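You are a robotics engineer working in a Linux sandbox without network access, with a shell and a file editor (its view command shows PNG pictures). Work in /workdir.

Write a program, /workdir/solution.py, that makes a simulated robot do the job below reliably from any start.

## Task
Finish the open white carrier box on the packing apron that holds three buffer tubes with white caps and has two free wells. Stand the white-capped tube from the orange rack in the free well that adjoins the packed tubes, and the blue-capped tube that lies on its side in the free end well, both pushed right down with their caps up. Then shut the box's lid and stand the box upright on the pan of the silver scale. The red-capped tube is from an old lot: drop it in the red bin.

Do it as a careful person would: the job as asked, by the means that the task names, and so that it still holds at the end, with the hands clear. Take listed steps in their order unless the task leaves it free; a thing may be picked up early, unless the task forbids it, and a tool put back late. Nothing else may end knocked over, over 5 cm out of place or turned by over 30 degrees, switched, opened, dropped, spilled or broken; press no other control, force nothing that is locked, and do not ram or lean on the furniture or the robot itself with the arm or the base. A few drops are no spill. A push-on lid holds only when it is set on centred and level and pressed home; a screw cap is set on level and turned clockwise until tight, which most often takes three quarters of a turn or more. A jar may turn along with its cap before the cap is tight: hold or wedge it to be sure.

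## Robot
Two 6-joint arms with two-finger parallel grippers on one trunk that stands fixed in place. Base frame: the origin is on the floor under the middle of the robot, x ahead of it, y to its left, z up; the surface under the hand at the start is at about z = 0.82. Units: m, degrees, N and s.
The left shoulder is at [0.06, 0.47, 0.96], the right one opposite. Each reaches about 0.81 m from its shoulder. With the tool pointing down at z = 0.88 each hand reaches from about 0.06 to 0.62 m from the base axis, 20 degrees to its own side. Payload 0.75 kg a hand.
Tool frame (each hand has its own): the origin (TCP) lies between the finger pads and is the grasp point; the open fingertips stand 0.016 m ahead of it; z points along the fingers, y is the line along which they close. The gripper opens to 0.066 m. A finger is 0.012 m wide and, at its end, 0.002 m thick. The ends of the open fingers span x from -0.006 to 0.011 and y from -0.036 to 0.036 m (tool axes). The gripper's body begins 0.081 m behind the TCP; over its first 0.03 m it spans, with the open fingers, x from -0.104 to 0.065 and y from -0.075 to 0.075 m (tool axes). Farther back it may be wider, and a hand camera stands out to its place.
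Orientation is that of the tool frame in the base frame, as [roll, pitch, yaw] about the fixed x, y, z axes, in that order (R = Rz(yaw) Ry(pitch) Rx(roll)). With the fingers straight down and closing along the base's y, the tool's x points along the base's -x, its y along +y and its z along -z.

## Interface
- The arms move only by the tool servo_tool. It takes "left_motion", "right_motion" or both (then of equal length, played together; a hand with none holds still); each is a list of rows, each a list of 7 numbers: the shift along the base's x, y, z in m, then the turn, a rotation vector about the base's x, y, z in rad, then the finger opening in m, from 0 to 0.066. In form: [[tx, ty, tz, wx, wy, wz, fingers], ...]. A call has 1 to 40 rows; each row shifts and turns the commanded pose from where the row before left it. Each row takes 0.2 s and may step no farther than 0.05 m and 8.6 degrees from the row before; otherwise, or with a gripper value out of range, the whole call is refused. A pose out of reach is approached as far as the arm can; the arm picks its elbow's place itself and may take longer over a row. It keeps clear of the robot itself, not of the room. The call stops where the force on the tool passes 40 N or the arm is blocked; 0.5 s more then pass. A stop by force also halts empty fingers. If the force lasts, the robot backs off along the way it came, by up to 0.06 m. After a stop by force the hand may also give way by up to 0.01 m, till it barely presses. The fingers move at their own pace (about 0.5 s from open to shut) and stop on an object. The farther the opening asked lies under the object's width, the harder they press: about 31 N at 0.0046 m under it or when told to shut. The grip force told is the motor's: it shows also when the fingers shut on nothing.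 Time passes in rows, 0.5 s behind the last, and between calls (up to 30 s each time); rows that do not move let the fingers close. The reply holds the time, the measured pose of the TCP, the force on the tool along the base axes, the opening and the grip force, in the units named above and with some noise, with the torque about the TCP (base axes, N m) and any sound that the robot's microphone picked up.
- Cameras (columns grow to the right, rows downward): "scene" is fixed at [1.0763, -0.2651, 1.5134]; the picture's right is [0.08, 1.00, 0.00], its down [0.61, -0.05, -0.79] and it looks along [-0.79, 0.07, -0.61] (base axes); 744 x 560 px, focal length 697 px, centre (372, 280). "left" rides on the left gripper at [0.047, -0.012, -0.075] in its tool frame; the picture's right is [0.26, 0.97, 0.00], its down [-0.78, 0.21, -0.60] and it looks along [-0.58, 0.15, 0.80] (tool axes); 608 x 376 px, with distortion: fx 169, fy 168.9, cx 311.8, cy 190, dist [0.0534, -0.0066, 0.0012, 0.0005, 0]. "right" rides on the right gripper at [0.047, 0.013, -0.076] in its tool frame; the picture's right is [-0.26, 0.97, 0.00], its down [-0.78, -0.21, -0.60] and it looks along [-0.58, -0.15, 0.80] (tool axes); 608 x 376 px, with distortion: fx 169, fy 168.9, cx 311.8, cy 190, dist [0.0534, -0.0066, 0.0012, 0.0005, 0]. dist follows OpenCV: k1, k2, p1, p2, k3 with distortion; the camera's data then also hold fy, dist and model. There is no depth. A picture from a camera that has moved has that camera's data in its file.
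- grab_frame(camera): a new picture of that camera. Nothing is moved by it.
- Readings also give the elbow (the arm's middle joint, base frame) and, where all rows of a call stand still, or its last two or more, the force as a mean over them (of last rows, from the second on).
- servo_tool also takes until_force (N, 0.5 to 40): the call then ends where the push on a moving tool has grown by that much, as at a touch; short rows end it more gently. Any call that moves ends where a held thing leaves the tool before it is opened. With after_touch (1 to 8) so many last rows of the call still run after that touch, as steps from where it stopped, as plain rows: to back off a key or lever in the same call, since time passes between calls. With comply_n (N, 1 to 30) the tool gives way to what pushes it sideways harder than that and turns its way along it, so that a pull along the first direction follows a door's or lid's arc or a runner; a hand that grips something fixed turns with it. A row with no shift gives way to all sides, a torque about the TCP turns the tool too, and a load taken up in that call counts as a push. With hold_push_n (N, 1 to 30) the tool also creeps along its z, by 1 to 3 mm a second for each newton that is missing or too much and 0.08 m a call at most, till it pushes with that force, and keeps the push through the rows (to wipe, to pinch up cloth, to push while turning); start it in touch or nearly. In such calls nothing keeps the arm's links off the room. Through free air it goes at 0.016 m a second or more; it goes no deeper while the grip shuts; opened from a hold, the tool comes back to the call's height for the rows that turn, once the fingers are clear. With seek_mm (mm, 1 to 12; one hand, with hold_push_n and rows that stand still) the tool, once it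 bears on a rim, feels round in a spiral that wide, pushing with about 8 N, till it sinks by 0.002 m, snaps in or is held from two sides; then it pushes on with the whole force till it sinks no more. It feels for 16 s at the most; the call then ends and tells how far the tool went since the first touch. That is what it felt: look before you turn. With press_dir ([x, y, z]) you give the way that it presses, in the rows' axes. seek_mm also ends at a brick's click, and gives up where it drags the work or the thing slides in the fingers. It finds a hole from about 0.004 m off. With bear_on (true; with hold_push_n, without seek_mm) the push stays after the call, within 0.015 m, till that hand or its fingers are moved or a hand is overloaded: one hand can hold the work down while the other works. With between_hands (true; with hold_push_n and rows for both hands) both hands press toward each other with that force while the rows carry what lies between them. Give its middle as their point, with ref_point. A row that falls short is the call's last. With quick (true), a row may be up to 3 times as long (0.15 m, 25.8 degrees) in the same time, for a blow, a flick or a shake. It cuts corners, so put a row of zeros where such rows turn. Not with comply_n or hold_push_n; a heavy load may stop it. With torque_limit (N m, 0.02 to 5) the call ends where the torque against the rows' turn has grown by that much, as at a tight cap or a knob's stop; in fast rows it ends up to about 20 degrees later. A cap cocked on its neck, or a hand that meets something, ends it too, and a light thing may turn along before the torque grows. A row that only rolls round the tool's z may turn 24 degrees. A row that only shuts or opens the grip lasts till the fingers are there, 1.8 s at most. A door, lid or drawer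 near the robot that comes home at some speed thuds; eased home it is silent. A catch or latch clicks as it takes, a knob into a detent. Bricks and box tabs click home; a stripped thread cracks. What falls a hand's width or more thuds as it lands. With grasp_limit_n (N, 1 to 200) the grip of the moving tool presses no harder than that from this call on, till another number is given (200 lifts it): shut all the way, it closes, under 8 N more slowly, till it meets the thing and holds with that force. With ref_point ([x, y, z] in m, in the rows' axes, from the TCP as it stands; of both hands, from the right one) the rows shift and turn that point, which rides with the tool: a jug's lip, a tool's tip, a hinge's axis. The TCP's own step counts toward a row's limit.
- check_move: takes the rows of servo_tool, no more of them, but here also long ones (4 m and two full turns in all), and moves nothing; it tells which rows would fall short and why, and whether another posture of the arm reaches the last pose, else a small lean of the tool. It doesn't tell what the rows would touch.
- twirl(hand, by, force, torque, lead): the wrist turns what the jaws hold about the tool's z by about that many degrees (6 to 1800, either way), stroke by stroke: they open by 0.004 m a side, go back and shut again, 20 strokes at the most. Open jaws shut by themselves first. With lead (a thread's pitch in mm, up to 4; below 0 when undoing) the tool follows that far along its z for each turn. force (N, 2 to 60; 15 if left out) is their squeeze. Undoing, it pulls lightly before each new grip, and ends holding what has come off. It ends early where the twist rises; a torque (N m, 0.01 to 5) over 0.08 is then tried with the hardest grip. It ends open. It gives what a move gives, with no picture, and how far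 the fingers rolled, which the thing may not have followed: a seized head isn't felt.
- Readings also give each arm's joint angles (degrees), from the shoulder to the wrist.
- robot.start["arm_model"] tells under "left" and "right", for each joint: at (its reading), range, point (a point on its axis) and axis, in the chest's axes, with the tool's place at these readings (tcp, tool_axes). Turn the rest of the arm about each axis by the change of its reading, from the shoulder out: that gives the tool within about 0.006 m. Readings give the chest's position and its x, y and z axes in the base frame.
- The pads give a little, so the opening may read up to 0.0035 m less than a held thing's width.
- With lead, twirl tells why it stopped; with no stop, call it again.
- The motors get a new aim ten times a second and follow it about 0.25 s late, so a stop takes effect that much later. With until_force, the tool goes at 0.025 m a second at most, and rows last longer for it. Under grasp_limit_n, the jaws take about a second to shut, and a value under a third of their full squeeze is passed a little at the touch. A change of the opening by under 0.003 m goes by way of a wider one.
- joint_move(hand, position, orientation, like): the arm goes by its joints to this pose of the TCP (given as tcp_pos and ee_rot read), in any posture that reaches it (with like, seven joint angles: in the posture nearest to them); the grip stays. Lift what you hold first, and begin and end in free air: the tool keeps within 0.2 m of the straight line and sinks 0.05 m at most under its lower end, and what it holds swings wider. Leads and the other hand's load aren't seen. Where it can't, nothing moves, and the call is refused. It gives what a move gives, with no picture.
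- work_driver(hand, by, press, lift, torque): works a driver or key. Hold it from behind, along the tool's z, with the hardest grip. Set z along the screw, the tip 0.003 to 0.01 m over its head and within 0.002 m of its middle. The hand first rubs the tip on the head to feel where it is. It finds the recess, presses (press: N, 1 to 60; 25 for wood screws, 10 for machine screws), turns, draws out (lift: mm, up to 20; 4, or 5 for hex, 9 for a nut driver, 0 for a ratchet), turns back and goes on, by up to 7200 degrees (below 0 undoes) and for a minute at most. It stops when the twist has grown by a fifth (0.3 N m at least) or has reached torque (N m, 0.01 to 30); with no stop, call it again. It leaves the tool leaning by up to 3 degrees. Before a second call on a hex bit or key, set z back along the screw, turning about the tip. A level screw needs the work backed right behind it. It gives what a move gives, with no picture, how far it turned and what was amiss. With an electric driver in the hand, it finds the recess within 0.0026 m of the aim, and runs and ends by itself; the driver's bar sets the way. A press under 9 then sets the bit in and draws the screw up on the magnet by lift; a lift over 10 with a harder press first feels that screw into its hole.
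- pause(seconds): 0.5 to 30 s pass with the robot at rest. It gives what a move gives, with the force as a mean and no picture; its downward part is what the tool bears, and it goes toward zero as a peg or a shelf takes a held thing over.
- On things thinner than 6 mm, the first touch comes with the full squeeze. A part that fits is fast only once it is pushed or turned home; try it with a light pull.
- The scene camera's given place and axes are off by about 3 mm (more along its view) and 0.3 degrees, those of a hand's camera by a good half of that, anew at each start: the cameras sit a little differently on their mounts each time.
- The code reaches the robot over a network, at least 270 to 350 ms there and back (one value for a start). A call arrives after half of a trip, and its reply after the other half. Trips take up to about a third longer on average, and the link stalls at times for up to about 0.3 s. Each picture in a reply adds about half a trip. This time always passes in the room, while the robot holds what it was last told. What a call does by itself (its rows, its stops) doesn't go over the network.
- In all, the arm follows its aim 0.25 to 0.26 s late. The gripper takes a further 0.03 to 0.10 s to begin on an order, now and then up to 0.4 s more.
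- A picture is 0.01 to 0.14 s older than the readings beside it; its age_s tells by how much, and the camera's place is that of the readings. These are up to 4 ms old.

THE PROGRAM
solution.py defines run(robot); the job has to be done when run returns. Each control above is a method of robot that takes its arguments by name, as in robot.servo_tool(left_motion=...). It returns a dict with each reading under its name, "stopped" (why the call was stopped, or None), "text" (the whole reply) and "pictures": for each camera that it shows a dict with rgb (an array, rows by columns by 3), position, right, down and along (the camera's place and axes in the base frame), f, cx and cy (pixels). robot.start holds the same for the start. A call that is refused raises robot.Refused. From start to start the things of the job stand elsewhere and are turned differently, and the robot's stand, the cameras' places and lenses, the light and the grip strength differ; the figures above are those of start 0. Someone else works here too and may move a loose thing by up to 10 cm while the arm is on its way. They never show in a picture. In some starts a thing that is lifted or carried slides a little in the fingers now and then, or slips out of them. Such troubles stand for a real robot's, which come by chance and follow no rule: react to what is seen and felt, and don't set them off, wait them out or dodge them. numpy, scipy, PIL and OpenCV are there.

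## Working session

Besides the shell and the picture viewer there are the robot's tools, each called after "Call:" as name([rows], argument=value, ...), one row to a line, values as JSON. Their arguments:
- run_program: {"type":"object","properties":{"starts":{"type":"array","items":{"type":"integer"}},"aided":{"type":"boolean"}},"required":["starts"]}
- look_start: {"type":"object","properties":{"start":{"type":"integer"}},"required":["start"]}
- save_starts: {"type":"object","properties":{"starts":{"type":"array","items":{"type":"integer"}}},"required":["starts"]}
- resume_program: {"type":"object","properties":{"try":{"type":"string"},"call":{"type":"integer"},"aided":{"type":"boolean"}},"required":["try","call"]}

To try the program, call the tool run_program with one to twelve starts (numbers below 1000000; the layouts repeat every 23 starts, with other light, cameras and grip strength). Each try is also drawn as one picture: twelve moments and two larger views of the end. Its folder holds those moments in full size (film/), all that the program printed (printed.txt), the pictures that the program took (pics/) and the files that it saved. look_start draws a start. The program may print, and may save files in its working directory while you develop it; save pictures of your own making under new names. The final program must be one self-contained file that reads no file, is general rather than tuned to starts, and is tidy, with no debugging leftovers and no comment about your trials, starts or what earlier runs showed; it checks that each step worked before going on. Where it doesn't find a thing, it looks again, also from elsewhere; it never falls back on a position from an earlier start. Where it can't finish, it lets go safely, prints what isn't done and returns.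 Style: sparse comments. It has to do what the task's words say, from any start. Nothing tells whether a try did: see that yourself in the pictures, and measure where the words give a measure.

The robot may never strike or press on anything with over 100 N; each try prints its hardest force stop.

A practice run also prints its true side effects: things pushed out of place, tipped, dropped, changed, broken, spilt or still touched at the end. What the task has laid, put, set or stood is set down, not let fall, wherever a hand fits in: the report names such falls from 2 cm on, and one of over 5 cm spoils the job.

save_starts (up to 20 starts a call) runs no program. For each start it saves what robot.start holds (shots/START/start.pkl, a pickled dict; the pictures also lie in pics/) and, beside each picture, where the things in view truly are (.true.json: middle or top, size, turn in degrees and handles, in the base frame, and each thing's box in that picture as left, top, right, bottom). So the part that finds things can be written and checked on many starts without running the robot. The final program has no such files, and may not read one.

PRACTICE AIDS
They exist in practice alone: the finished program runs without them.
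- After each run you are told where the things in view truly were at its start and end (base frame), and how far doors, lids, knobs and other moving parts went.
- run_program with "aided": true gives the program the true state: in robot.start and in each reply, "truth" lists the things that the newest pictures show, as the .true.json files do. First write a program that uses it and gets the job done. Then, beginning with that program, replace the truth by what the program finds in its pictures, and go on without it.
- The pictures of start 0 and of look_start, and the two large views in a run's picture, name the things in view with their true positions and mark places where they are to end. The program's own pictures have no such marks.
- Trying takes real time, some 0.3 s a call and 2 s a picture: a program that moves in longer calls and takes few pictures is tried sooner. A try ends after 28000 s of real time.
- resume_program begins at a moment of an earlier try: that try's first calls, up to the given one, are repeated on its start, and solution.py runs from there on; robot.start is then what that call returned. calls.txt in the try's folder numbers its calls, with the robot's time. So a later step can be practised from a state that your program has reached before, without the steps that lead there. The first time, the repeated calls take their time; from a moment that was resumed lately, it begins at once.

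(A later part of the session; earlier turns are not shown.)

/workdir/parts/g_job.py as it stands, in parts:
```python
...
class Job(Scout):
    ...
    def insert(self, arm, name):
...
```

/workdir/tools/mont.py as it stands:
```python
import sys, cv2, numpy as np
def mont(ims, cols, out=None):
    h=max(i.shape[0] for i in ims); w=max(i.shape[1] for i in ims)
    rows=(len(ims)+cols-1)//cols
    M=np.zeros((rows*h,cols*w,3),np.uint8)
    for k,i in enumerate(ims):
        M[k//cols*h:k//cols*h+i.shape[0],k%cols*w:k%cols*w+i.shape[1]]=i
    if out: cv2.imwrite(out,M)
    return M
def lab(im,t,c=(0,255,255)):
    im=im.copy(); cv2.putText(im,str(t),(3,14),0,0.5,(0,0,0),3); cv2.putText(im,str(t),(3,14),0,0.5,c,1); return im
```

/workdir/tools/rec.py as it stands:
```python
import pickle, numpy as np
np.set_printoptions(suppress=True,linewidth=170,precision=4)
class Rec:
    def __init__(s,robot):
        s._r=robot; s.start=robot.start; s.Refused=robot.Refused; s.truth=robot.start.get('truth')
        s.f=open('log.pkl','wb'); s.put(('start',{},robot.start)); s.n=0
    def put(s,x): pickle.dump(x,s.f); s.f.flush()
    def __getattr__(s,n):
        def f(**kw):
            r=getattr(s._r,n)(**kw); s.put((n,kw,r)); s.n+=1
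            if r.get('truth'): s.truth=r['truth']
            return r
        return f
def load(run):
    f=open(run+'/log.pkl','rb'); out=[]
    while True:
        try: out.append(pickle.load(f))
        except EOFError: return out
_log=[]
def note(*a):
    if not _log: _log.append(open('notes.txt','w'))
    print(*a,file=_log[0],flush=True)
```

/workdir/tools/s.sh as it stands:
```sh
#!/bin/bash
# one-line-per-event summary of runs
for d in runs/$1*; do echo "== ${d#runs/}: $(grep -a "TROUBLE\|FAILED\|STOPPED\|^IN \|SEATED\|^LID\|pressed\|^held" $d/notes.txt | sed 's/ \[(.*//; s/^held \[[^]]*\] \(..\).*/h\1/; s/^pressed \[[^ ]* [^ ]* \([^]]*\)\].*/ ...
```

Call:
run_program(starts=[527,523,519,571,541,531,593,522,547,619,533,537])

```text
start 527: the program ran to its end; ended at 426 s after 179 calls; force stops 0; side effects: none; picture: runs/063_start527/film.png
truly, at the start (base frame, m): packed small tube middle [0.636, -0.062, 0.846], turned -90.0 degrees; fourth well of the carrier box in dial pocket 3 top [0.4, 0.115, 0.822], turned -90.0 degrees; loose small tube middle [0.433, -0.023, 0.826], turned 0.0 degrees; last well of the carrier box in dial pocket 3 top [0.4, 0.1, 0.822], turned -90.0 degrees; box lid middle [0.417, 0.13, 0.883], turned to 120.0 degrees (shut 0.0, open 115.0); carrier box middle [0.4, 0.13, 0.845], turned -90.0 degrees; check scale pan top [0.368, -0.13, 0.838], turned -90.0 degrees; red-capped old-lot tube middle [0.53, -0.281, 0.83], turned -101.0 degrees; reject bin middle [0.325, -0.33, 0.855], turned 140.0 degrees; check scale tare button middle [0.292, -0.175, 0.839], slid to -0.0 (shut 0.0, open 0.002); check scale middle [0.35, -0.13, 0.829], turned -90.0 degrees; packed small tube middle [0.4, 0.13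, 0.845], turned -16.0 degrees; packed small tube middle [0.4, 0.145, 0.845], turned -53.0 degrees; packed small tube middle [0.4, 0.16, 0.845], turned -90.0 degrees; steel tray middle [0.535, -0.285, 0.828], turned -95.0 degrees; box lid middle [0.567, 0.05, 0.889], turned to 120.0 degrees (shut 0.0, open 115.0)
truly, at the end (base frame, m): fourth well of the carrier box in dial pocket 3 top [0.373, -0.145, 0.84], turned -80.0 degrees; last well of the carrier box in dial pocket 3 top [0.376, -0.159, 0.84], turned -80.0 degrees; box lid middle [0.368, -0.13, 0.889], turned to -0.0 degrees (shut 0.0, open 115.0); carrier box middle [0.37, -0.13, 0.863], turned -80.0 degrees; check scale pan top [0.368, -0.13, 0.838], turned -90.0 degrees; red-capped old-lot tube middle [0.311, -0.343, 0.83], turned -34.0 degrees; reject bin middle [0.325, -0.33, 0.855], turned 140.0 degrees; print button middle [0.513, -0.515, 0.9], slid to -0.0 (shut 0.0, open 0.004); check button middle [0.546, 0.448, 0.895], slid to -0.0 (shut 0.0, open 0.004); check scale tare button middle [0.292, -0.175, 0.839], slid to -0.0 (shut 0.0, open 0.002); printer lid middle [0.591, -0.485, 0.902], turned to -0.0 degrees (shut 0.0, open 105.0); label printer middle [0.551, -0.485, 0.857], turned -90.0 degrees
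truly, parts that move: box lid turns from 0 (shut) to 115 (open) degrees: 120 at the start, 120 to 120.1 on the way, 120.1 at the end; check scale tare button slides from 0 (shut) to 2 (open) mm: -0 at the start, -0 to -0 on the way, -0 at the end; box lid turns from 0 (shut) to 115 (open) degrees: 120 at the start, 120 to 120 on the way, 120 at the end; top drawer slides from 0 (shut) to 340 (open) mm: 0 at the start, 0 to 0 on the way, 0 at the end; box lid turns from 0 (shut) to 115 (open) degrees: 120 at the start, -0 to 120.1 on the way, -0 at the end; check button slides from 0 (shut) to 4 (open) mm: -0 at the start, -0 to -0 on the way, -0 at the end; reset button slides from 0 (shut) to 4 (open) mm: -0 at the start, -0 to -0 on the way, -0 at the end; printer lid turns from 0 (shut) to 105 (open) degrees: -0 at the start, -0 to -0 on the way, -0 at the end

start 523: the program ran to its end; ended at 423 s after 171 calls; force stops 0; side effects: none; picture: runs/063_start523/film.png
truly, at the start (base frame, m): packed small tube middle [0.636, -0.112, 0.846], turned -90.0 degrees; fourth well of the carrier box in dial pocket 3 top [0.4, 0.065, 0.822], turned -90.0 degrees; loose small tube middle [0.433, -0.073, 0.826], turned 0.0 degrees; last well of the carrier box in dial pocket 3 top [0.4, 0.05, 0.822], turned -90.0 degrees; box lid middle [0.417, 0.08, 0.883], turned to 120.0 degrees (shut 0.0, open 115.0); carrier box middle [0.4, 0.08, 0.845], turned -90.0 degrees; check scale pan top [0.368, -0.18, 0.838], turned -90.0 degrees; red-capped old-lot tube middle [0.53, -0.331, 0.83], turned -101.0 degrees; reject bin middle [0.39, -0.412, 0.855], turned 176.0 degrees; check scale tare button middle [0.292, -0.225, 0.839], slid to -0.0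 (shut 0.0, open 0.002); check scale middle [0.35, -0.18, 0.829], turned -90.0 degrees; packed small tube middle [0.4, 0.095, 0.845], turned -53.0 degrees; packed small tube middle [0.4, 0.11, 0.845], turned -90.0 degrees; packed small tube middle [0.4, 0.08, 0.845], turned -16.0 degrees; box lid middle [0.567, 0.0, 0.889], turned to 120.0 degrees (shut 0.0, open 115.0); carrier box middle [0.55, 0.0, 0.851], turned -90.0 degrees
truly, at the end (base frame, m): fourth well of the carrier box in dial pocket 3 top [0.371, -0.168, 0.84], turned 90.0 degrees; last well of the carrier box in dial pocket 3 top [0.371, -0.153, 0.84], turned 90.0 degrees; box lid middle [0.373, -0.183, 0.889], turned to -0.0 degrees (shut 0.0, open 115.0); carrier box middle [0.371, -0.183, 0.863], turned 90.0 degrees; check scale pan top [0.368, -0.18, 0.838], turned -90.0 degrees; red-capped old-lot tube middle [0.387, -0.414, 0.83], turned -178.0 degrees; reject bin middle [0.39, -0.412, 0.855], turned 176.0 degrees; print button middle [0.513, -0.565, 0.9], slid to -0.0 (shut 0.0, open 0.004); check scale tare button middle [0.292, -0.225, 0.839], slid to -0.0 (shut 0.0, open 0.002); emergency stop button middle [0.55, 0.591, 0.916], slid to 0.0 (shut 0.0, open 0.007); printer lid middle [0.591, -0.535, 0.902], turned to -0.0 degrees (shut 0.0, open 105.0); label printer middle [0.551, -0.535, 0.857], turned -90.0 degrees; check scale middle [0.35, -0.18, 0.829], turned -90.0 degrees
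truly, parts that move: box lid turns from 0 (shut) to 115 (open) degrees: 120 at the start, 120 to 120 on the way, 120 at the end; check scale tare button slides from 0 (shut) to 2 (open) mm: -0 at the start, -0 to -0 on the way, -0 at the end; box lid turns from 0 (shut) to 115 (open) degrees: 120 at the start, 120 to 120 on the way, 120 at the end; print button slides from 0 (shut) to 4 (open) mm: -0 at the start, -0 to -0 on the way, -0 at the end; top drawer slides from 0 (shut) to 340 (open) mm: 0 at the start, 0 to 0 on the way, 0 at the end; check button slides from 0 (shut) to 4 (open) mm: -0 at the start, -0 to -0 on the way, -0 at the end; box lid turns from 0 (shut) to 115 (open) degrees: 120 at the start, -0 to 120.1 on the way, -0 at the end; printer lid turns from 0 (shut) to 105 (open) degrees: -0 at the start, -0 to -0 on the way, -0 at the end

start 519: the program ran to its end; ended at 392 s after 168 calls; force stops 0; side effects: none; picture: runs/063_start519/film.png
truly, at the start (base frame, m): packed small tube middle [0.636, -0.112, 0.846], turned -90.0 degrees; fourth well of the carrier box in dial pocket 3 top [0.4, 0.065, 0.822], turned -90.0 degrees; loose small tube middle [0.433, -0.073, 0.826], turned 0.0 degrees; last well of the carrier box in dial pocket 3 top [0.4, 0.05, 0.822], turned -90.0 degrees; box lid middle [0.417, 0.08, 0.883], turned to 120.0 degrees (shut 0.0, open 115.0); carrier box middle [0.4, 0.08, 0.845], turned -90.0 degrees; check scale pan top [0.368, -0.18, 0.838], turned -90.0 degrees; red-capped old-lot tube middle [0.53, -0.331, 0.83], turned -101.0 degrees; reject bin middle [0.299, -0.353, 0.855], turned -76.0 degrees; check scale tare button middle [0.292, -0.225, 0.839], slid to -0.0 (shut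 0.0, open 0.002); check scale middle [0.35, -0.18, 0.829], turned -90.0 degrees; packed small tube middle [0.4, 0.08, 0.845], turned -16.0 degrees; packed small tube middle [0.4, 0.095, 0.845], turned -53.0 degrees; packed small tube middle [0.4, 0.11, 0.845], turned -90.0 degrees; box lid middle [0.567, 0.0, 0.889], turned to 120.0 degrees (shut 0.0, open 115.0); carrier box middle [0.55, 0.0, 0.851], turned -90.0 degrees
truly, at the end (base frame, m): fourth well of the carrier box in dial pocket 3 top [0.369, -0.165, 0.84], turned 90.0 degrees; last well of the carrier box in dial pocket 3 top [0.369, -0.15, 0.84], turned 90.0 degrees; box lid middle [0.371, -0.18, 0.889], turned to -0.0 degrees (shut 0.0, open 115.0); carrier box middle [0.369, -0.18, 0.863], turned 90.0 degrees; check scale pan top [0.368, -0.18, 0.838], turned -90.0 degrees; red-capped old-lot tube middle [0.293, -0.358, 0.83], turned 102.0 degrees; reject bin middle [0.299, -0.353, 0.855], turned -76.0 degrees; print button middle [0.513, -0.565, 0.9], slid to -0.0 (shut 0.0, open 0.004); check scale tare button middle [0.292, -0.225, 0.839], slid to -0.0 (shut 0.0, open 0.002); reset button middle [0.546, 0.527, 0.895], slid to -0.0 (shut 0.0, open 0.004); emergency stop button middle [0.55, 0.591, 0.916], slid to 0.0 (shut 0.0, open 0.007); check button middle [0.546, 0.399, 0.895], slid to -0.0 (shut 0.0, open 0.004); label printer middle [0.551, -0.535, 0.857], turned -90.0 degrees; printer lid middle [0.591, -0.535, 0.902], turned to -0.0 degrees (shut 0.0, open 105.0); check scale middle [0.35, -0.18, 0.829], turned -90.0 degrees; steel tray middle [0.533, -0.342, 0.828], turned -95.0 degrees
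truly, parts that move: box lid turns from 0 (shut) to 115 (open) degrees: 120 at the start, 120 to 120.1 on the way, 120.1 at the end; check scale tare button slides from 0 (shut) to 2 (open) mm: -0 at the start, -0 to -0 on the way, -0 at the end; box lid turns from 0 (shut) to 115 (open) degrees: 120 at the start, 120 to 120 on the way, 120 at the end; print button slides from 0 (shut) to 4 (open) mm: -0 at the start, -0 to -0 on the way, -0 at the end; box lid turns from 0 (shut) to 115 (open) degrees: 120 at the start, -0 to 120.1 on the way, -0 at the end; reset button slides from 0 (shut) to 4 (open) mm: -0 at the start, -0 to -0 on the way, -0 at the end; emergency stop button slides from 0 (shut) to 7 (open) mm: 0 at the start, 0 to 0 on the way, 0 at the end; printer lid turns from 0 (shut) to 105 (open) degrees: -0 at the start, -0 to -0 on the way, -0 at the end

start 571: the program ran to its end; ended at 407 s after 177 calls; force stops 0; side effects: none; picture: runs/063_start571/film.png
truly, at the start (base frame, m): packed small tube middle [0.636, -0.112, 0.846], turned -90.0 degrees; fourth well of the carrier box in dial pocket 3 top [0.4, 0.065, 0.822], turned -90.0 degrees; loose small tube middle [0.433, -0.073, 0.826], turned 0.0 degrees; last well of the carrier box in dial pocket 3 top [0.4, 0.05, 0.822], turned -90.0 degrees; box lid middle [0.417, 0.08, 0.883], turned to 120.0 degrees (shut 0.0, open 115.0); carrier box middle [0.4, 0.08, 0.845], turned -90.0 degrees; check scale pan top [0.368, -0.18, 0.838], turned -90.0 degrees; red-capped old-lot tube middle [0.53, -0.331, 0.83], turned -101.0 degrees; reject bin middle [0.346, -0.411, 0.855], turned -79.0 degrees; packed small tube middle [0.4, 0.08, 0.845], turned -16.0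 degrees; packed small tube middle [0.4, 0.095, 0.845], turned -53.0 degrees; packed small tube middle [0.4, 0.11, 0.845], turned -90.0 degrees; box lid middle [0.567, 0.0, 0.889], turned to 120.0 degrees (shut 0.0, open 115.0); check scale middle [0.35, -0.18, 0.829], turned -90.0 degrees; carrier box middle [0.55, 0.0, 0.851], turned -90.0 degrees; check scale tare button middle [0.292, -0.225, 0.839], slid to -0.0 (shut 0.0, open 0.002)
truly, at the end (base frame, m): fourth well of the carrier box in dial pocket 3 top [0.367, -0.166, 0.84], turned 90.0 degrees; last well of the carrier box in dial pocket 3 top [0.367, -0.151, 0.84], turned 90.0 degrees; box lid middle [0.37, -0.181, 0.889], turned to -0.0 degrees (shut 0.0, open 115.0); carrier box middle [0.367, -0.181, 0.863], turned 90.0 degrees; check scale pan top [0.368, -0.18, 0.838], turned -90.0 degrees; red-capped old-lot tube middle [0.339, -0.448, 0.83], turned -85.0 degrees; reject bin middle [0.346, -0.411, 0.855], turned -79.0 degrees; print button middle [0.513, -0.565, 0.9], slid to -0.0 (shut 0.0, open 0.004); check scale tare button middle [0.292, -0.225, 0.839], slid to -0.0 (shut 0.0, open 0.002); emergency stop button middle [0.55, 0.591, 0.916], slid to 0.0 (shut 0.0, open 0.007); printer lid middle [0.591, -0.535, 0.902], turned to -0.0 degrees (shut 0.0, open 105.0); label printer middle [0.551, -0.535, 0.857], turned -90.0 degrees; check scale middle [0.35, -0.18, 0.829], turned -90.0 degrees
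truly, parts that move: box lid turns from 0 (shut) to 115 (open) degrees: 120 at the start, 120 to 120.1 on the way, 120.1 at the end; box lid turns from 0 (shut) to 115 (open) degrees: 120 at the start, 120 to 120 on the way, 120 at the end; check scale tare button slides from 0 (shut) to 2 (open) mm: -0 at the start, -0 to -0 on the way, -0 at the end; index button slides from 0 (shut) to 4 (open) mm: -0 at the start, -0 to -0 on the way, -0 at the end; top drawer slides from 0 (shut) to 340 (open) mm: 0 at the start, 0 to 0 on the way, 0 at the end; check button slides from 0 (shut) to 4 (open) mm: -0 at the start, -0 to -0 on the way, -0 at the end; print button slides from 0 (shut) to 4 (open) mm: -0 at the start, -0 to -0 on the way, -0 at the end; box lid turns from 0 (shut) to 115 (open) degrees: 120 at the start, -0 to 120.1 on the way, -0 at the end

start 541: the program ran to its end; ended at 412 s after 170 calls; force stops 0; side effects: none; picture: runs/063_start541/film.png
truly, at the start (base frame, m): packed small tube middle [0.636, -0.062, 0.846], turned -90.0 degrees; fourth well of the carrier box in dial pocket 3 top [0.4, 0.115, 0.822], turned -90.0 degrees; loose small tube middle [0.433, -0.023, 0.826], turned 0.0 degrees; last well of the carrier box in dial pocket 3 top [0.4, 0.1, 0.822], turned -90.0 degrees; box lid middle [0.417, 0.13, 0.883], turned to 120.0 degrees (shut 0.0, open 115.0); carrier box middle [0.4, 0.13, 0.845], turned -90.0 degrees; check scale pan top [0.368, -0.13, 0.838], turned -90.0 degrees; red-capped old-lot tube middle [0.53, -0.281, 0.83], turned -101.0 degrees; reject bin middle [0.33, -0.304, 0.855], turned 10.0 degrees; packed small tube middle [0.4, 0.16, 0.845], turned -90.0 degrees; check scale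 tare button middle [0.292, -0.175, 0.839], slid to -0.0 (shut 0.0, open 0.002); packed small tube middle [0.4, 0.145, 0.845], turned -53.0 degrees; packed small tube middle [0.4, 0.13, 0.845], turned -16.0 degrees; check scale middle [0.35, -0.13, 0.829], turned -90.0 degrees; box lid middle [0.567, 0.05, 0.889], turned to 120.0 degrees (shut 0.0, open 115.0); carrier box middle [0.55, 0.05, 0.851], turned -90.0 degrees
truly, at the end (base frame, m): fourth well of the carrier box in dial pocket 3 top [0.373, -0.141, 0.84], turned -80.0 degrees; last well of the carrier box in dial pocket 3 top [0.375, -0.156, 0.84], turned -80.0 degrees; box lid middle [0.368, -0.127, 0.889], turned to -0.0 degrees (shut 0.0, open 115.0); carrier box middle [0.37, -0.127, 0.863], turned -80.0 degrees; check scale pan top [0.368, -0.13, 0.838], turned -90.0 degrees; red-capped old-lot tube middle [0.326, -0.296, 0.83], turned -163.0 degrees; reject bin middle [0.33, -0.304, 0.855], turned 10.0 degrees; print button middle [0.513, -0.515, 0.9], slid to -0.0 (shut 0.0, open 0.004); check scale tare button middle [0.292, -0.175, 0.839], slid to -0.0 (shut 0.0, open 0.002); printer lid middle [0.591, -0.485, 0.902], turned to -0.0 degrees (shut 0.0, open 105.0); label printer middle [0.551, -0.485, 0.857], turned -90.0 degrees
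truly, parts that move: box lid turns from 0 (shut) to 115 (open) degrees: 120 at the start, 120 to 120 on the way, 120 at the end; check scale tare button slides from 0 (shut) to 2 (open) mm: -0 at the start, -0 to -0 on the way, -0 at the end; box lid turns from 0 (shut) to 115 (open) degrees: 120 at the start, 120 to 120 on the way, 120 at the end; index button slides from 0 (shut) to 4 (open) mm: -0 at the start, -0 to -0 on the way, -0 at the end; box lid turns from 0 (shut) to 115 (open) degrees: 120 at the start, -0 to 120.1 on the way, -0 at the end; print button slides from 0 (shut) to 4 (open) mm: -0 at the start, -0 to -0 on the way, -0 at the end; check button slides from 0 (shut) to 4 (open) mm: -0 at the start, -0 to -0 on the way, -0 at the end; reset button slides from 0 (shut) to 4 (open) mm: -0 at the start, -0 to -0 on the way, -0 at the end

start 531: the program ran to its end; ended at 403 s after 168 calls; force stops 0; side effects: none; picture: runs/063_start531/film.png
truly, at the start (base frame, m): packed small tube middle [0.636, -0.162, 0.846], turned -90.0 degrees; fourth well of the carrier box in dial pocket 3 top [0.4, 0.015, 0.822], turned -90.0 degrees; loose small tube middle [0.433, -0.123, 0.826], turned 0.0 degrees; last well of the carrier box in dial pocket 3 top [0.4, 0.0, 0.822], turned -90.0 degrees; box lid middle [0.417, 0.03, 0.883], turned to 120.0 degrees (shut 0.0, open 115.0); carrier box middle [0.4, 0.03, 0.845], turned -90.0 degrees; check scale pan top [0.368, -0.23, 0.838], turned -90.0 degrees; red-capped old-lot tube middle [0.53, -0.381, 0.83], turned -101.0 degrees; reject bin middle [0.293, -0.427, 0.855], turned 27.0 degrees; check scale middle [0.35, -0.23, 0.829], turned -90.0 degrees; check scale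 tare button middle [0.292, -0.275, 0.839], slid to -0.0 (shut 0.0, open 0.002); packed small tube middle [0.4, 0.03, 0.845], turned -16.0 degrees; packed small tube middle [0.4, 0.045, 0.845], turned -53.0 degrees; packed small tube middle [0.4, 0.06, 0.845], turned -90.0 degrees; box lid middle [0.567, -0.05, 0.889], turned to 120.0 degrees (shut 0.0, open 115.0); steel tray middle [0.535, -0.385, 0.828], turned -95.0 degrees
truly, at the end (base frame, m): fourth well of the carrier box in dial pocket 3 top [0.371, -0.216, 0.84], turned 89.0 degrees; last well of the carrier box in dial pocket 3 top [0.371, -0.201, 0.84], turned 89.0 degrees; box lid middle [0.373, -0.231, 0.889], turned to -0.0 degrees (shut 0.0, open 115.0); carrier box middle [0.371, -0.231, 0.863], turned 89.0 degrees; check scale pan top [0.368, -0.23, 0.838], turned -90.0 degrees; red-capped old-lot tube middle [0.295, -0.431, 0.83], turned -147.0 degrees; reject bin middle [0.293, -0.427, 0.855], turned 27.0 degrees; check scale tare button middle [0.292, -0.275, 0.839], slid to -0.0 (shut 0.0, open 0.002); print button middle [0.513, -0.615, 0.9], slid to -0.0 (shut 0.0, open 0.004); emergency stop button middle [0.55, 0.541, 0.916], slid to 0.0 (shut 0.0, open 0.007); check scale middle [0.35, -0.23, 0.829], turned -90.0 degrees; steel tray middle [0.535, -0.385, 0.828], turned -95.0 degrees; printer lid middle [0.591, -0.585, 0.902], turned to -0.0 degrees (shut 0.0, open 105.0); label printer middle [0.551, -0.585, 0.857], turned -90.0 degrees
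truly, parts that move: box lid turns from 0 (shut) to 115 (open) degrees: 120 at the start, 111.2 to 120.1 on the way, 111.2 at the end; check scale tare button slides from 0 (shut) to 2 (open) mm: -0 at the start, -0 to -0 on the way, -0 at the end; box lid turns from 0 (shut) to 115 (open) degrees: 120 at the start, 120 to 120 on the way, 120 at the end; print button slides from 0 (shut) to 4 (open) mm: -0 at the start, -0 to -0 on the way, -0 at the end; top drawer slides from 0 (shut) to 340 (open) mm: 0 at the start, 0 to 0 on the way, 0 at the end; index button slides from 0 (shut) to 4 (open) mm: -0 at the start, -0 to -0 on the way, -0 at the end; box lid turns from 0 (shut) to 115 (open) degrees: 120 at the start, -0 to 120 on the way, -0 at the end; emergency stop button slides from 0 (shut) to 7 (open) mm: 0 at the start, 0 to 0 on the way, 0 at the end

start 593: the program ran to its end; ended at 406 s after 176 calls; force stops 0; side effects: none; picture: runs/063_start593/film.png
truly, at the start (base frame, m): packed small tube middle [0.636, -0.062, 0.846], turned -90.0 degrees; fourth well of the carrier box in dial pocket 3 top [0.4, 0.115, 0.822], turned -90.0 degrees; loose small tube middle [0.433, -0.023, 0.826], turned 0.0 degrees; last well of the carrier box in dial pocket 3 top [0.4, 0.1, 0.822], turned -90.0 degrees; box lid middle [0.417, 0.13, 0.883], turned to 120.0 degrees (shut 0.0, open 115.0); carrier box middle [0.4, 0.13, 0.845], turned -90.0 degrees; check scale pan top [0.368, -0.13, 0.838], turned -90.0 degrees; red-capped old-lot tube middle [0.53, -0.281, 0.83], turned -101.0 degrees; reject bin middle [0.366, -0.355, 0.855], turned 143.0 degrees; shipping carton left flap middle [0.462, -0.919, 0.904], turned to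 7.0 degrees (shut -90.0, open 60.0); packed small tube middle [0.4, 0.13, 0.845], turned -16.0 degrees; packed small tube middle [0.4, 0.145, 0.845], turned -53.0 degrees; packed small tube middle [0.4, 0.16, 0.845], turned -90.0 degrees; print button middle [0.513, -0.515, 0.9], slid to -0.0 (shut 0.0, open 0.004); shipping carton front flap middle [0.415, -0.997, 0.909], turned to 6.0 degrees (shut -90.0, open 60.0); label printer plug middle [0.602, -0.677, 0.872], turned -90.0 degrees
truly, at the end (base frame, m): fourth well of the carrier box in dial pocket 3 top [0.372, -0.146, 0.84], turned -80.0 degrees; last well of the carrier box in dial pocket 3 top [0.374, -0.16, 0.84], turned -80.0 degrees; box lid middle [0.367, -0.131, 0.889], turned to -0.0 degrees (shut 0.0, open 115.0); carrier box middle [0.369, -0.131, 0.863], turned -80.0 degrees; check scale pan top [0.368, -0.13, 0.838], turned -90.0 degrees; red-capped old-lot tube middle [0.363, -0.36, 0.83], turned -28.0 degrees; reject bin middle [0.366, -0.355, 0.855], turned 143.0 degrees; print button middle [0.513, -0.515, 0.9], slid to -0.0 (shut 0.0, open 0.004); index button middle [0.546, 0.513, 0.895], slid to -0.0 (shut 0.0, open 0.004); check button middle [0.546, 0.449, 0.895], slid to -0.0 (shut 0.0, open 0.004); reset button middle [0.546, 0.577, 0.895], slid to -0.0 (shut 0.0, open 0.004); emergency stop button middle [0.55, 0.641, 0.916], slid to 0.0 (shut 0.0, open 0.007); check scale tare button middle [0.292, -0.175, 0.839], slid to -0.0 (shut 0.0, open 0.002); label printer middle [0.551, -0.485, 0.857], turned -90.0 degrees; printer lid middle [0.591, -0.485, 0.902], turned to -0.0 degrees (shut 0.0, open 105.0)
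truly, parts that move: box lid turns from 0 (shut) to 115 (open) degrees: 120 at the start, -0 to 120 on the way, -0 at the end; shipping carton left flap turns from -90 (shut) to 60 (open) degrees: 7 at the start, 7 to 7 on the way, 7 at the end; print button slides from 0 (shut) to 4 (open) mm: -0 at the start, -0 to -0 on the way, -0 at the end; shipping carton front flap turns from -90 (shut) to 60 (open) degrees: 6 at the start, 6 to 6 on the way, 6 at the end; box lid turns from 0 (shut) to 115 (open) degrees: 120 at the start, 120 to 120 on the way, 120 at the end; box lid turns from 0 (shut) to 115 (open) degrees: 120 at the start, 120 to 120 on the way, 120 at the end; check scale tare button slides from 0 (shut) to 2 (open) mm: -0 at the start, -0 to -0 on the way, -0 at the end; check button slides from 0 (shut) to 4 (open) mm: -0 at the start, -0 to -0 on the way, -0 at the end

start 522: the program ran to its end; ended at 408 s after 175 calls; force stops 0; side effects: none; picture: runs/063_start522/film.png
truly, at the start (base frame, m): packed small tube middle [0.636, -0.062, 0.846], turned -90.0 degrees; fourth well of the carrier box in dial pocket 3 top [0.4, 0.115, 0.822], turned -90.0 degrees; loose small tube middle [0.433, -0.023, 0.826], turned 0.0 degrees; last well of the carrier box in dial pocket 3 top [0.4, 0.1, 0.822], turned -90.0 degrees; box lid middle [0.417, 0.13, 0.883], turned to 120.0 degrees (shut 0.0, open 115.0); carrier box middle [0.4, 0.13, 0.845], turned -90.0 degrees; check scale pan top [0.368, -0.13, 0.838], turned -90.0 degrees; red-capped old-lot tube middle [0.53, -0.281, 0.83], turned -101.0 degrees; reject bin middle [0.336, -0.302, 0.855], turned -151.0 degrees; packed small tube middle [0.4, 0.16, 0.845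], turned -90.0 degrees; packed small tube middle [0.4, 0.145, 0.845], turned -53.0 degrees; packed small tube middle [0.4, 0.13, 0.845], turned -16.0 degrees; shipping carton left flap middle [0.462, -0.919, 0.904], turned to 7.0 degrees (shut -90.0, open 60.0); print button middle [0.513, -0.515, 0.9], slid to -0.0 (shut 0.0, open 0.004); shipping carton front flap middle [0.415, -0.997, 0.909], turned to 6.0 degrees (shut -90.0, open 60.0); label printer plug middle [0.602, -0.677, 0.872], turned -90.0 degrees
truly, at the end (base frame, m): fourth well of the carrier box in dial pocket 3 top [0.373, -0.147, 0.84], turned -80.0 degrees; last well of the carrier box in dial pocket 3 top [0.375, -0.161, 0.84], turned -80.0 degrees; box lid middle [0.368, -0.132, 0.889], turned to -0.0 degrees (shut 0.0, open 115.0); carrier box middle [0.37, -0.132, 0.863], turned -80.0 degrees; check scale pan top [0.368, -0.13, 0.838], turned -90.0 degrees; red-capped old-lot tube middle [0.333, -0.304, 0.83], turned 22.0 degrees; reject bin middle [0.336, -0.302, 0.855], turned -151.0 degrees; print button middle [0.513, -0.515, 0.9], slid to -0.0 (shut 0.0, open 0.004); check scale tare button middle [0.292, -0.175, 0.839], slid to -0.0 (shut 0.0, open 0.002); printer lid middle [0.591, -0.485, 0.902], turned to -0.0 degrees (shut 0.0, open 105.0); label printer middle [0.551, -0.485, 0.857], turned -90.0 degrees
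truly, parts that move: box lid turns from 0 (shut) to 115 (open) degrees: 120 at the start, -0 to 120 on the way, -0 at the end; shipping carton left flap turns from -90 (shut) to 60 (open) degrees: 7 at the start, 7 to 7 on the way, 7 at the end; print button slides from 0 (shut) to 4 (open) mm: -0 at the start, -0 to -0 on the way, -0 at the end; shipping carton front flap turns from -90 (shut) to 60 (open) degrees: 6 at the start, 6 to 6 on the way, 6 at the end; box lid turns from 0 (shut) to 115 (open) degrees: 120 at the start, 120 to 120.1 on the way, 120.1 at the end; box lid turns from 0 (shut) to 115 (open) degrees: 120 at the start, 120 to 120 on the way, 120 at the end; check scale tare button slides from 0 (shut) to 2 (open) mm: -0 at the start, -0 to -0 on the way, -0 at the end; top drawer slides from 0 (shut) to 340 (open) mm: 0 at the start, 0 to 0 on the way, 0 at the end

start 547: the program ran to its end; ended at 425 s after 184 calls; force stops 0; side effects: none; picture: runs/063_start547/film.png
truly, at the start (base frame, m): packed small tube middle [0.636, -0.062, 0.846], turned -90.0 degrees; fourth well of the carrier box in dial pocket 3 top [0.4, 0.115, 0.822], turned -90.0 degrees; loose small tube middle [0.433, -0.023, 0.826], turned 0.0 degrees; last well of the carrier box in dial pocket 3 top [0.4, 0.1, 0.822], turned -90.0 degrees; box lid middle [0.417, 0.13, 0.883], turned to 120.0 degrees (shut 0.0, open 115.0); carrier box middle [0.4, 0.13, 0.845], turned -90.0 degrees; check scale pan top [0.368, -0.13, 0.838], turned -90.0 degrees; red-capped old-lot tube middle [0.53, -0.281, 0.83], turned -101.0 degrees; reject bin middle [0.366, -0.355, 0.855], turned 143.0 degrees; check scale tare button middle [0.292, -0.175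, 0.839], slid to -0.0 (shut 0.0, open 0.002); check scale middle [0.35, -0.13, 0.829], turned -90.0 degrees; packed small tube middle [0.4, 0.13, 0.845], turned -16.0 degrees; packed small tube middle [0.4, 0.145, 0.845], turned -53.0 degrees; packed small tube middle [0.4, 0.16, 0.845], turned -90.0 degrees; box lid middle [0.567, 0.05, 0.889], turned to 120.0 degrees (shut 0.0, open 115.0); carrier box middle [0.55, 0.05, 0.851], turned -90.0 degrees
truly, at the end (base frame, m): fourth well of the carrier box in dial pocket 3 top [0.371, -0.144, 0.84], turned -79.0 degrees; last well of the carrier box in dial pocket 3 top [0.374, -0.159, 0.84], turned -79.0 degrees; box lid middle [0.366, -0.13, 0.889], turned to -0.0 degrees (shut 0.0, open 115.0); carrier box middle [0.369, -0.13, 0.863], turned -79.0 degrees; check scale pan top [0.368, -0.13, 0.838], turned -90.0 degrees; red-capped old-lot tube middle [0.357, -0.366, 0.83], turned -36.0 degrees; reject bin middle [0.366, -0.355, 0.855], turned 143.0 degrees; print button middle [0.513, -0.515, 0.9], slid to -0.0 (shut 0.0, open 0.004); index button middle [0.546, 0.513, 0.895], slid to -0.0 (shut 0.0, open 0.004); check button middle [0.546, 0.448, 0.895], slid to -0.0 (shut 0.0, open 0.004); reset button middle [0.546, 0.577, 0.895], slid to -0.0 (shut 0.0, open 0.004); emergency stop button middle [0.55, 0.641, 0.916], slid to 0.0 (shut 0.0, open 0.007); check scale tare button middle [0.292, -0.175, 0.839], slid to -0.0 (shut 0.0, open 0.002); printer lid middle [0.591, -0.485, 0.902], turned to -0.0 degrees (shut 0.0, open 105.0); label printer middle [0.551, -0.485, 0.857], turned -90.0 degrees
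truly, parts that move: box lid turns from 0 (shut) to 115 (open) degrees: 120 at the start, 120 to 120 on the way, 120 at the end; check scale tare button slides from 0 (shut) to 2 (open) mm: -0 at the start, -0 to -0 on the way, -0 at the end; box lid turns from 0 (shut) to 115 (open) degrees: 120 at the start, 120 to 120 on the way, 120 at the end; box lid turns from 0 (shut) to 115 (open) degrees: 120 at the start, -0 to 120.1 on the way, -0 at the end; print button slides from 0 (shut) to 4 (open) mm: -0 at the start, -0 to -0 on the way, -0 at the end; index button slides from 0 (shut) to 4 (open) mm: -0 at the start, -0 to -0 on the way, -0 at the end; check button slides from 0 (shut) to 4 (open) mm: -0 at the start, -0 to -0 on the way, -0 at the end; reset button slides from 0 (shut) to 4 (open) mm: -0 at the start, -0 to -0 on the way, -0 at the end

start 619: the program ran to its end; ended at 436 s after 183 calls; force stops 0; side effects: none; picture: runs/063_start619/film.png
truly, at the start (base frame, m): packed small tube middle [0.636, -0.062, 0.846], turned -90.0 degrees; fourth well of the carrier box in dial pocket 3 top [0.4, 0.115, 0.822], turned -90.0 degrees; loose small tube middle [0.433, -0.023, 0.826], turned 0.0 degrees; last well of the carrier box in dial pocket 3 top [0.4, 0.1, 0.822], turned -90.0 degrees; box lid middle [0.417, 0.13, 0.883], turned to 120.0 degrees (shut 0.0, open 115.0); carrier box middle [0.4, 0.13, 0.845], turned -90.0 degrees; check scale pan top [0.368, -0.13, 0.838], turned -90.0 degrees; red-capped old-lot tube middle [0.53, -0.281, 0.83], turned -101.0 degrees; reject bin middle [0.325, -0.33, 0.855], turned 140.0 degrees; check scale tare button middle [0.292, -0.175, 0.839], slid to -0.0 (shut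 0.0, open 0.002); packed small tube middle [0.4, 0.16, 0.845], turned -90.0 degrees; packed small tube middle [0.4, 0.145, 0.845], turned -53.0 degrees; packed small tube middle [0.4, 0.13, 0.845], turned -16.0 degrees; check scale middle [0.35, -0.13, 0.829], turned -90.0 degrees; box lid middle [0.567, 0.05, 0.889], turned to 120.0 degrees (shut 0.0, open 115.0); carrier box middle [0.55, 0.05, 0.851], turned -90.0 degrees
truly, at the end (base frame, m): fourth well of the carrier box in dial pocket 3 top [0.371, -0.144, 0.84], turned -80.0 degrees; last well of the carrier box in dial pocket 3 top [0.374, -0.159, 0.84], turned -80.0 degrees; box lid middle [0.366, -0.13, 0.889], turned to -0.0 degrees (shut 0.0, open 115.0); carrier box middle [0.368, -0.129, 0.863], turned -80.0 degrees; check scale pan top [0.368, -0.13, 0.838], turned -90.0 degrees; red-capped old-lot tube middle [0.32, -0.336, 0.83], turned -34.0 degrees; reject bin middle [0.325, -0.33, 0.855], turned 140.0 degrees; print button middle [0.513, -0.515, 0.9], slid to -0.0 (shut 0.0, open 0.004); check scale tare button middle [0.292, -0.175, 0.839], slid to -0.0 (shut 0.0, open 0.002); printer lid middle [0.591, -0.485, 0.902], turned to -0.0 degrees (shut 0.0, open 105.0); label printer middle [0.551, -0.485, 0.857], turned -90.0 degrees
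truly, parts that move: box lid turns from 0 (shut) to 115 (open) degrees: 120 at the start, 120 to 120.1 on the way, 120.1 at the end; check scale tare button slides from 0 (shut) to 2 (open) mm: -0 at the start, -0 to -0 on the way, -0 at the end; box lid turns from 0 (shut) to 115 (open) degrees: 120 at the start, 120 to 120 on the way, 120 at the end; box lid turns from 0 (shut) to 115 (open) degrees: 120 at the start, -0 to 120 on the way, -0 at the end; print button slides from 0 (shut) to 4 (open) mm: -0 at the start, -0 to -0 on the way, -0 at the end; index button slides from 0 (shut) to 4 (open) mm: -0 at the start, -0 to -0 on the way, -0 at the end; check button slides from 0 (shut) to 4 (open) mm: -0 at the start, -0 to -0 on the way, -0 at the end; reset button slides from 0 (shut) to 4 (open) mm: -0 at the start, -0 to -0 on the way, -0 at the end

start 533: the program ran to its end; ended at 401 s after 175 calls; force stops 0; side effects: none; picture: runs/063_start533/film.png
truly, at the start (base frame, m): packed small tube middle [0.636, -0.062, 0.846], turned -90.0 degrees; fourth well of the carrier box in dial pocket 3 top [0.4, 0.115, 0.822], turned -90.0 degrees; loose small tube middle [0.433, -0.023, 0.826], turned 0.0 degrees; last well of the carrier box in dial pocket 3 top [0.4, 0.1, 0.822], turned -90.0 degrees; box lid middle [0.417, 0.13, 0.883], turned to 120.0 degrees (shut 0.0, open 115.0); carrier box middle [0.4, 0.13, 0.845], turned -90.0 degrees; check scale pan top [0.368, -0.13, 0.838], turned -90.0 degrees; red-capped old-lot tube middle [0.53, -0.281, 0.83], turned -101.0 degrees; reject bin middle [0.368, -0.348, 0.855], turned -4.0 degrees; packed small tube middle [0.4, 0.13, 0.845], turned -16.0 degrees; packed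 small tube middle [0.4, 0.145, 0.845], turned -53.0 degrees; packed small tube middle [0.4, 0.16, 0.845], turned -90.0 degrees; shipping carton left flap middle [0.462, -0.919, 0.904], turned to 7.0 degrees (shut -90.0, open 60.0); print button middle [0.513, -0.515, 0.9], slid to -0.0 (shut 0.0, open 0.004); label printer plug middle [0.602, -0.678, 0.872], turned -90.0 degrees; label printer cord middle [0.545, -0.623, 0.831]
truly, at the end (base frame, m): fourth well of the carrier box in dial pocket 3 top [0.372, -0.146, 0.84], turned -80.0 degrees; last well of the carrier box in dial pocket 3 top [0.375, -0.161, 0.84], turned -80.0 degrees; box lid middle [0.367, -0.132, 0.889], turned to -0.0 degrees (shut 0.0, open 115.0); carrier box middle [0.369, -0.131, 0.863], turned -80.0 degrees; check scale pan top [0.368, -0.13, 0.838], turned -90.0 degrees; red-capped old-lot tube middle [0.384, -0.353, 0.83], turned 172.0 degrees; reject bin middle [0.368, -0.348, 0.855], turned -4.0 degrees; print button middle [0.513, -0.515, 0.9], slid to -0.0 (shut 0.0, open 0.004); check button middle [0.546, 0.448, 0.895], slid to -0.0 (shut 0.0, open 0.004); index button middle [0.546, 0.513, 0.895], slid to -0.0 (shut 0.0, open 0.004); reset button middle [0.546, 0.577, 0.895], slid to -0.0 (shut 0.0, open 0.004); check scale tare button middle [0.292, -0.175, 0.839], slid to -0.0 (shut 0.0, open 0.002); emergency stop button middle [0.55, 0.641, 0.916], slid to 0.0 (shut 0.0, open 0.007); label printer middle [0.551, -0.485, 0.857], turned -90.0 degrees; printer lid middle [0.591, -0.485, 0.902], turned to -0.0 degrees (shut 0.0, open 105.0)
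truly, parts that move: box lid turns from 0 (shut) to 115 (open) degrees: 120 at the start, -0 to 120.1 on the way, -0 at the end; shipping carton left flap turns from -90 (shut) to 60 (open) degrees: 7 at the start, 7 to 7 on the way, 7 at the end; print button slides from 0 (shut) to 4 (open) mm: -0 at the start, -0 to -0 on the way, -0 at the end; box lid turns from 0 (shut) to 115 (open) degrees: 120 at the start, 120 to 120 on the way, 120 at the end; box lid turns from 0 (shut) to 115 (open) degrees: 120 at the start, 120 to 120 on the way, 120 at the end; check scale tare button slides from 0 (shut) to 2 (open) mm: -0 at the start, -0 to -0 on the way, -0 at the end; top drawer slides from 0 (shut) to 340 (open) mm: 0 at the start, 0 to 0 on the way, 0 at the end; check button slides from 0 (shut) to 4 (open) mm: -0 at the start, -0 to -0 on the way, -0 at the end

start 537: the program ran to its end; ended at 431 s after 187 calls; force stops 0; side effects: none; picture: runs/063_start537/film.png
truly, at the start (base frame, m): packed small tube middle [0.636, -0.112, 0.846], turned -90.0 degrees; fourth well of the carrier box in dial pocket 3 top [0.4, 0.065, 0.822], turned -90.0 degrees; loose small tube middle [0.433, -0.073, 0.826], turned 0.0 degrees; last well of the carrier box in dial pocket 3 top [0.4, 0.05, 0.822], turned -90.0 degrees; box lid middle [0.417, 0.08, 0.883], turned to 120.0 degrees (shut 0.0, open 115.0); carrier box middle [0.4, 0.08, 0.845], turned -90.0 degrees; check scale pan top [0.368, -0.18, 0.838], turned -90.0 degrees; red-capped old-lot tube middle [0.53, -0.331, 0.83], turned -101.0 degrees; reject bin middle [0.283, -0.355, 0.855], turned -67.0 degrees; packed small tube middle [0.4, 0.08, 0.845], turned -16.0 degrees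; packed small tube middle [0.4, 0.095, 0.845], turned -53.0 degrees; packed small tube middle [0.4, 0.11, 0.845], turned -90.0 degrees; check scale tare button middle [0.292, -0.225, 0.839], slid to -0.0 (shut 0.0, open 0.002); check scale middle [0.35, -0.18, 0.829], turned -90.0 degrees; box lid middle [0.567, 0.0, 0.889], turned to 120.0 degrees (shut 0.0, open 115.0); carrier box middle [0.55, 0.0, 0.851], turned -90.0 degrees
truly, at the end (base frame, m): fourth well of the carrier box in dial pocket 3 top [0.372, -0.17, 0.84], turned 89.0 degrees; last well of the carrier box in dial pocket 3 top [0.372, -0.155, 0.84], turned 89.0 degrees; box lid middle [0.374, -0.185, 0.889], turned to -0.0 degrees (shut 0.0, open 115.0); carrier box middle [0.372, -0.185, 0.863], turned 89.0 degrees; check scale pan top [0.368, -0.18, 0.838], turned -90.0 degrees; red-capped old-lot tube middle [0.28, -0.361, 0.83], turned -61.0 degrees; reject bin middle [0.283, -0.355, 0.855], turned -67.0 degrees; print button middle [0.513, -0.565, 0.9], slid to -0.0 (shut 0.0, open 0.004); check scale tare button middle [0.292, -0.225, 0.839], slid to -0.0 (shut 0.0, open 0.002); reset button middle [0.546, 0.527, 0.895], slid to -0.0 (shut 0.0, open 0.004); check button middle [0.546, 0.398, 0.895], slid to -0.0 (shut 0.0, open 0.004); emergency stop button middle [0.55, 0.591, 0.916], slid to 0.0 (shut 0.0, open 0.007); label printer middle [0.551, -0.535, 0.857], turned -90.0 degrees; printer lid middle [0.591, -0.535, 0.902], turned to -0.0 degrees (shut 0.0, open 105.0); check scale middle [0.35, -0.18, 0.829], turned -90.0 degrees
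truly, parts that move: box lid turns from 0 (shut) to 115 (open) degrees: 120 at the start, 120 to 120 on the way, 120 at the end; check scale tare button slides from 0 (shut) to 2 (open) mm: -0 at the start, -0 to -0 on the way, -0 at the end; box lid turns from 0 (shut) to 115 (open) degrees: 120 at the start, 120 to 120 on the way, 120 at the end; print button slides from 0 (shut) to 4 (open) mm: -0 at the start, -0 to -0 on the way, -0 at the end; index button slides from 0 (shut) to 4 (open) mm: -0 at the start, -0 to -0 on the way, -0 at the end; top drawer slides from 0 (shut) to 340 (open) mm: 0 at the start, 0 to 0 on the way, 0 at the end; box lid turns from 0 (shut) to 115 (open) degrees: 120 at the start, -0 to 120.1 on the way, -0 at the end; reset button slides from 0 (shut) to 4 (open) mm: -0 at the start, -0 to -0 on the way, -0 at the end
```

```bash
cd /workdir; tools/s.sh 063 | sed 's/ \[\] \[\]//g; s/ \[\]//g' | cut -c1-260; awk '/STEP drop/{f=1} f' runs/063_start519/notes.txt | cut -c1-140 | head -30; python - <<'E'
import sys; sys.path.insert(0,'tools')
from rec import load
from mont import *
L=load('runs/063_start519'); ims=[]
for k in range(len(L)-24,len(L)-8):
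    n,kw,r=L[k]
    if n=='grab_frame':
        if kw['camera']=='right': ims.append(lab(r['pictures']['right']['rgb'][...,::-1].copy(),k))
    else: print(k,r['right_tcp_pos'],r['right_ft_force'],r['right_grip_width'],r.get('heard'))
mont(ims[-6:],3,'v/a.png')
E
```

```text
== 063_start519: h46;in1;S0.79 tint 0.03 proud 1.0;h75;in1;S0.56 tint 0.47 proud 1.2;LID [0.71 0.3  0.18 0.19];p52.6;LID [0.63 0.54 0.28];h89;bin199
== 063_start522: h58;in1;S0.86 tint 0.01 proud 1.2;h75;in1;S0.45 tint 0.48 proud 0.7;LID [0.68 0.29 0.17 0.17];p52.2;LID [0.6  0.5  0.26];h88;bin234
== 063_start523: h46;in1;S0.90 tint 0.03 proud 1.3;h75;in1;S0.51 tint 0.44 proud 0.7;LID [0.72 0.45 0.27 0.27];p52.8;LID [0.66 0.56 0.28];h93;bin214
== 063_start527: h57;in1;S0.89 tint 0.03 proud 0.4;h75;in1;S0.56 tint 0.51 proud 1.4;LID [0.75 0.29 0.22 0.21];p51.7;LID [0.66 0.56 0.29];h86;bin234
== 063_start531: h46;in1;S0.77 tint 0.03 proud 1.3;h75;in1;S0.56 tint 0.46 proud 0.7;LID [0.74 0.28 0.2  0.2 ];p54.8;LID [0.61 0.51 0.25];h86;bin199
== 063_start533: h57;in1;S0.84 tint 0.03 proud 1.0;h75;in1;S0.51 tint 0.45 proud -2.0;LID [0.72 0.35 0.26 0.26];p52.2;LID [0.72 0.62 0.32];h90;bin224
== 063_start537: h46;in1;S0.78 tint 0.03 proud 1.0;h74;in1;S0.58 tint 0.47 proud 0.5;LID [0.57 0.3  0.21 0.21];p53.4;LID [0.62 0.53 0.28];h89;bin201
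== 063_start541: h55;in1;S0.68 tint 0.01 proud 0.8;h75;in1;S0.60 tint 0.46 proud 1.0;LID [0.6  0.44 0.21 0.21];p52.7;LID [0.62 0.53 0.28];h90;bin205
== 063_start547: h56;in1;S0.84 tint 0.03 proud 0.1;h75;in1;S0.57 tint 0.41 proud 1.1;LID [0.73 0.29 0.2  0.2 ];p52.2;LID [0.62 0.52 0.26];h88;bin234
== 063_start571: h47;in1;S0.77 tint 0.02 proud 0.6;h75;in1;S0.46 tint 0.40 proud -5.5;LID [0.7  0.35 0.26 0.26];p54.5;LID [0.61 0.52 0.26];h86;bin188
== 063_start593: h55;in1;S0.86 tint 0.03 proud -0.0;h73;in1;S0.50 tint 0.46 proud 0.4;LID [0.77 0.28 0.17 0.2 ];p52.1;LID [0.61 0.51 0.25];h86;bin242
== 063_start619: h55;in1;S0.85 tint 0.03 proud 0.3;h59;in1;S0.53 tint 0.48 proud 1.0;LID [0.74 0.3  0.18 0.26];p53.2;LID [0.6  0.51 0.26];h90;bin206
STEP drop the red-capped tube in the bin 145 342.0
    route r 0 0.015 [0.033 0.095]
  see 147 s rack 0.70/0.69 n102 [-0.1 0.5 -0.1 -0.2 -0.2 0.3]  
  see 147 s scale 0.68/0.68 n128 [0.0 -0.0 -0.1 -0.1 0.2 -0.0]  
  see 147 s box 0.55/0.54 n145 [0.9 -0.4 0.3 0.0 0.2 -0.1]  
HUNT 147 s red-capped tube 0.70 (0.543 -0.339 -19) | 0.47 (0.545 -0.338 171) | 0.44 (0.543 -0.338 53) | 0.40 (0.545 -0.338 -178)
PLAN look there 0.60 ['right', '', 0.07]
    route r 0 0.014 [0.095 0.054]
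HUNT 149 r red-capped tube 0.97 (0.544 -0.338 -18) | 0.40 (0.545 -0.338 169) | 0.36 (0.542 -0.343 -32) | 0.35 (0.545 -0.338 -140)
  see 149 r red 0.91/0.91 n85 [-0.8 0.0 0.0 -0.0 0.0 0.0]  
PLAN take the red-capped tube 0.04 ['right', 'h0 l0', '', '', 0.03]
    route r 0 0.011 [0.036 0.051]
  see 151 r red 0.73/0.72 n88 [0.9 0.8 0.7 -0.2 0.0 0.1]  
  see 153 r red 0.72/0.72 n88 [0.6 -0.4 0.4 -0.0 0.2 0.0]  
  see 155 r red 0.74/0.73 n88 [0.3 -0.2 -0.4 0.1 0.2 -0.0]  
    miss r [-0.4 -0.7 7.7] 
    miss r [-0.2 -0.6 -0.1] 
gripped 0.0088 [-13.7 -0.8 11.4]
  see 160 r red 0.57/0.54 n29 [-0.5 -0.4 0.4 -1.5 1.6 0.0]  
held [-14.0 -0.2 10.9] 89.91828844268203
PLAN reach the bin 0.04 ['']
    route r 0 0.004 [0.027 0.023]
  see 163 s bin 0.63/0.63 n70 [-0.0 0.1 0.1 -0.0 -0.1 -0.0]  
PLAN reach the bin 0.04 ['']
  see 167 r bin 0.64/0.60 n31 [-1.2 4.1 3.7 0.5 0.3 0.1]  
IN BIN 199 4480 0.9129464285714286 0.82046497
    route r 0 0.026 [0.045 0.095]
146 [0.2163, -0.4824, 1.116] [-1.9, 2.9, 1.4] 0.0398 None
148 [0.5631, -0.3306, 0.8895] [9.1, 1.4, -0.7] 0.0656 None
150 [0.5305, -0.3302, 0.9021] [-6.5, -1.6, -2.3] 0.0448 None
152 [0.5341, -0.3304, 0.8631] [10.0, 3.5, 0.2] 0.0277 None
154 [0.5334, -0.3312, 0.851] [-13.0, -3.5, -1.9] 0.0277 None
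156 [0.5337, -0.3311, 0.8433] [-12.9, -3.9, -2.7] 0.0277 None
157 [0.5353, -0.3311, 0.84] [4.0, 1.0, 11.4] 0.0275 None
158 [0.535, -0.3302, 0.8404] [-3.8, -1.7, 8.3] 0.0088 None
159 [0.5337, -0.3308, 0.8655] [-2.3, -1.4, -2.0] 0.008 None
```

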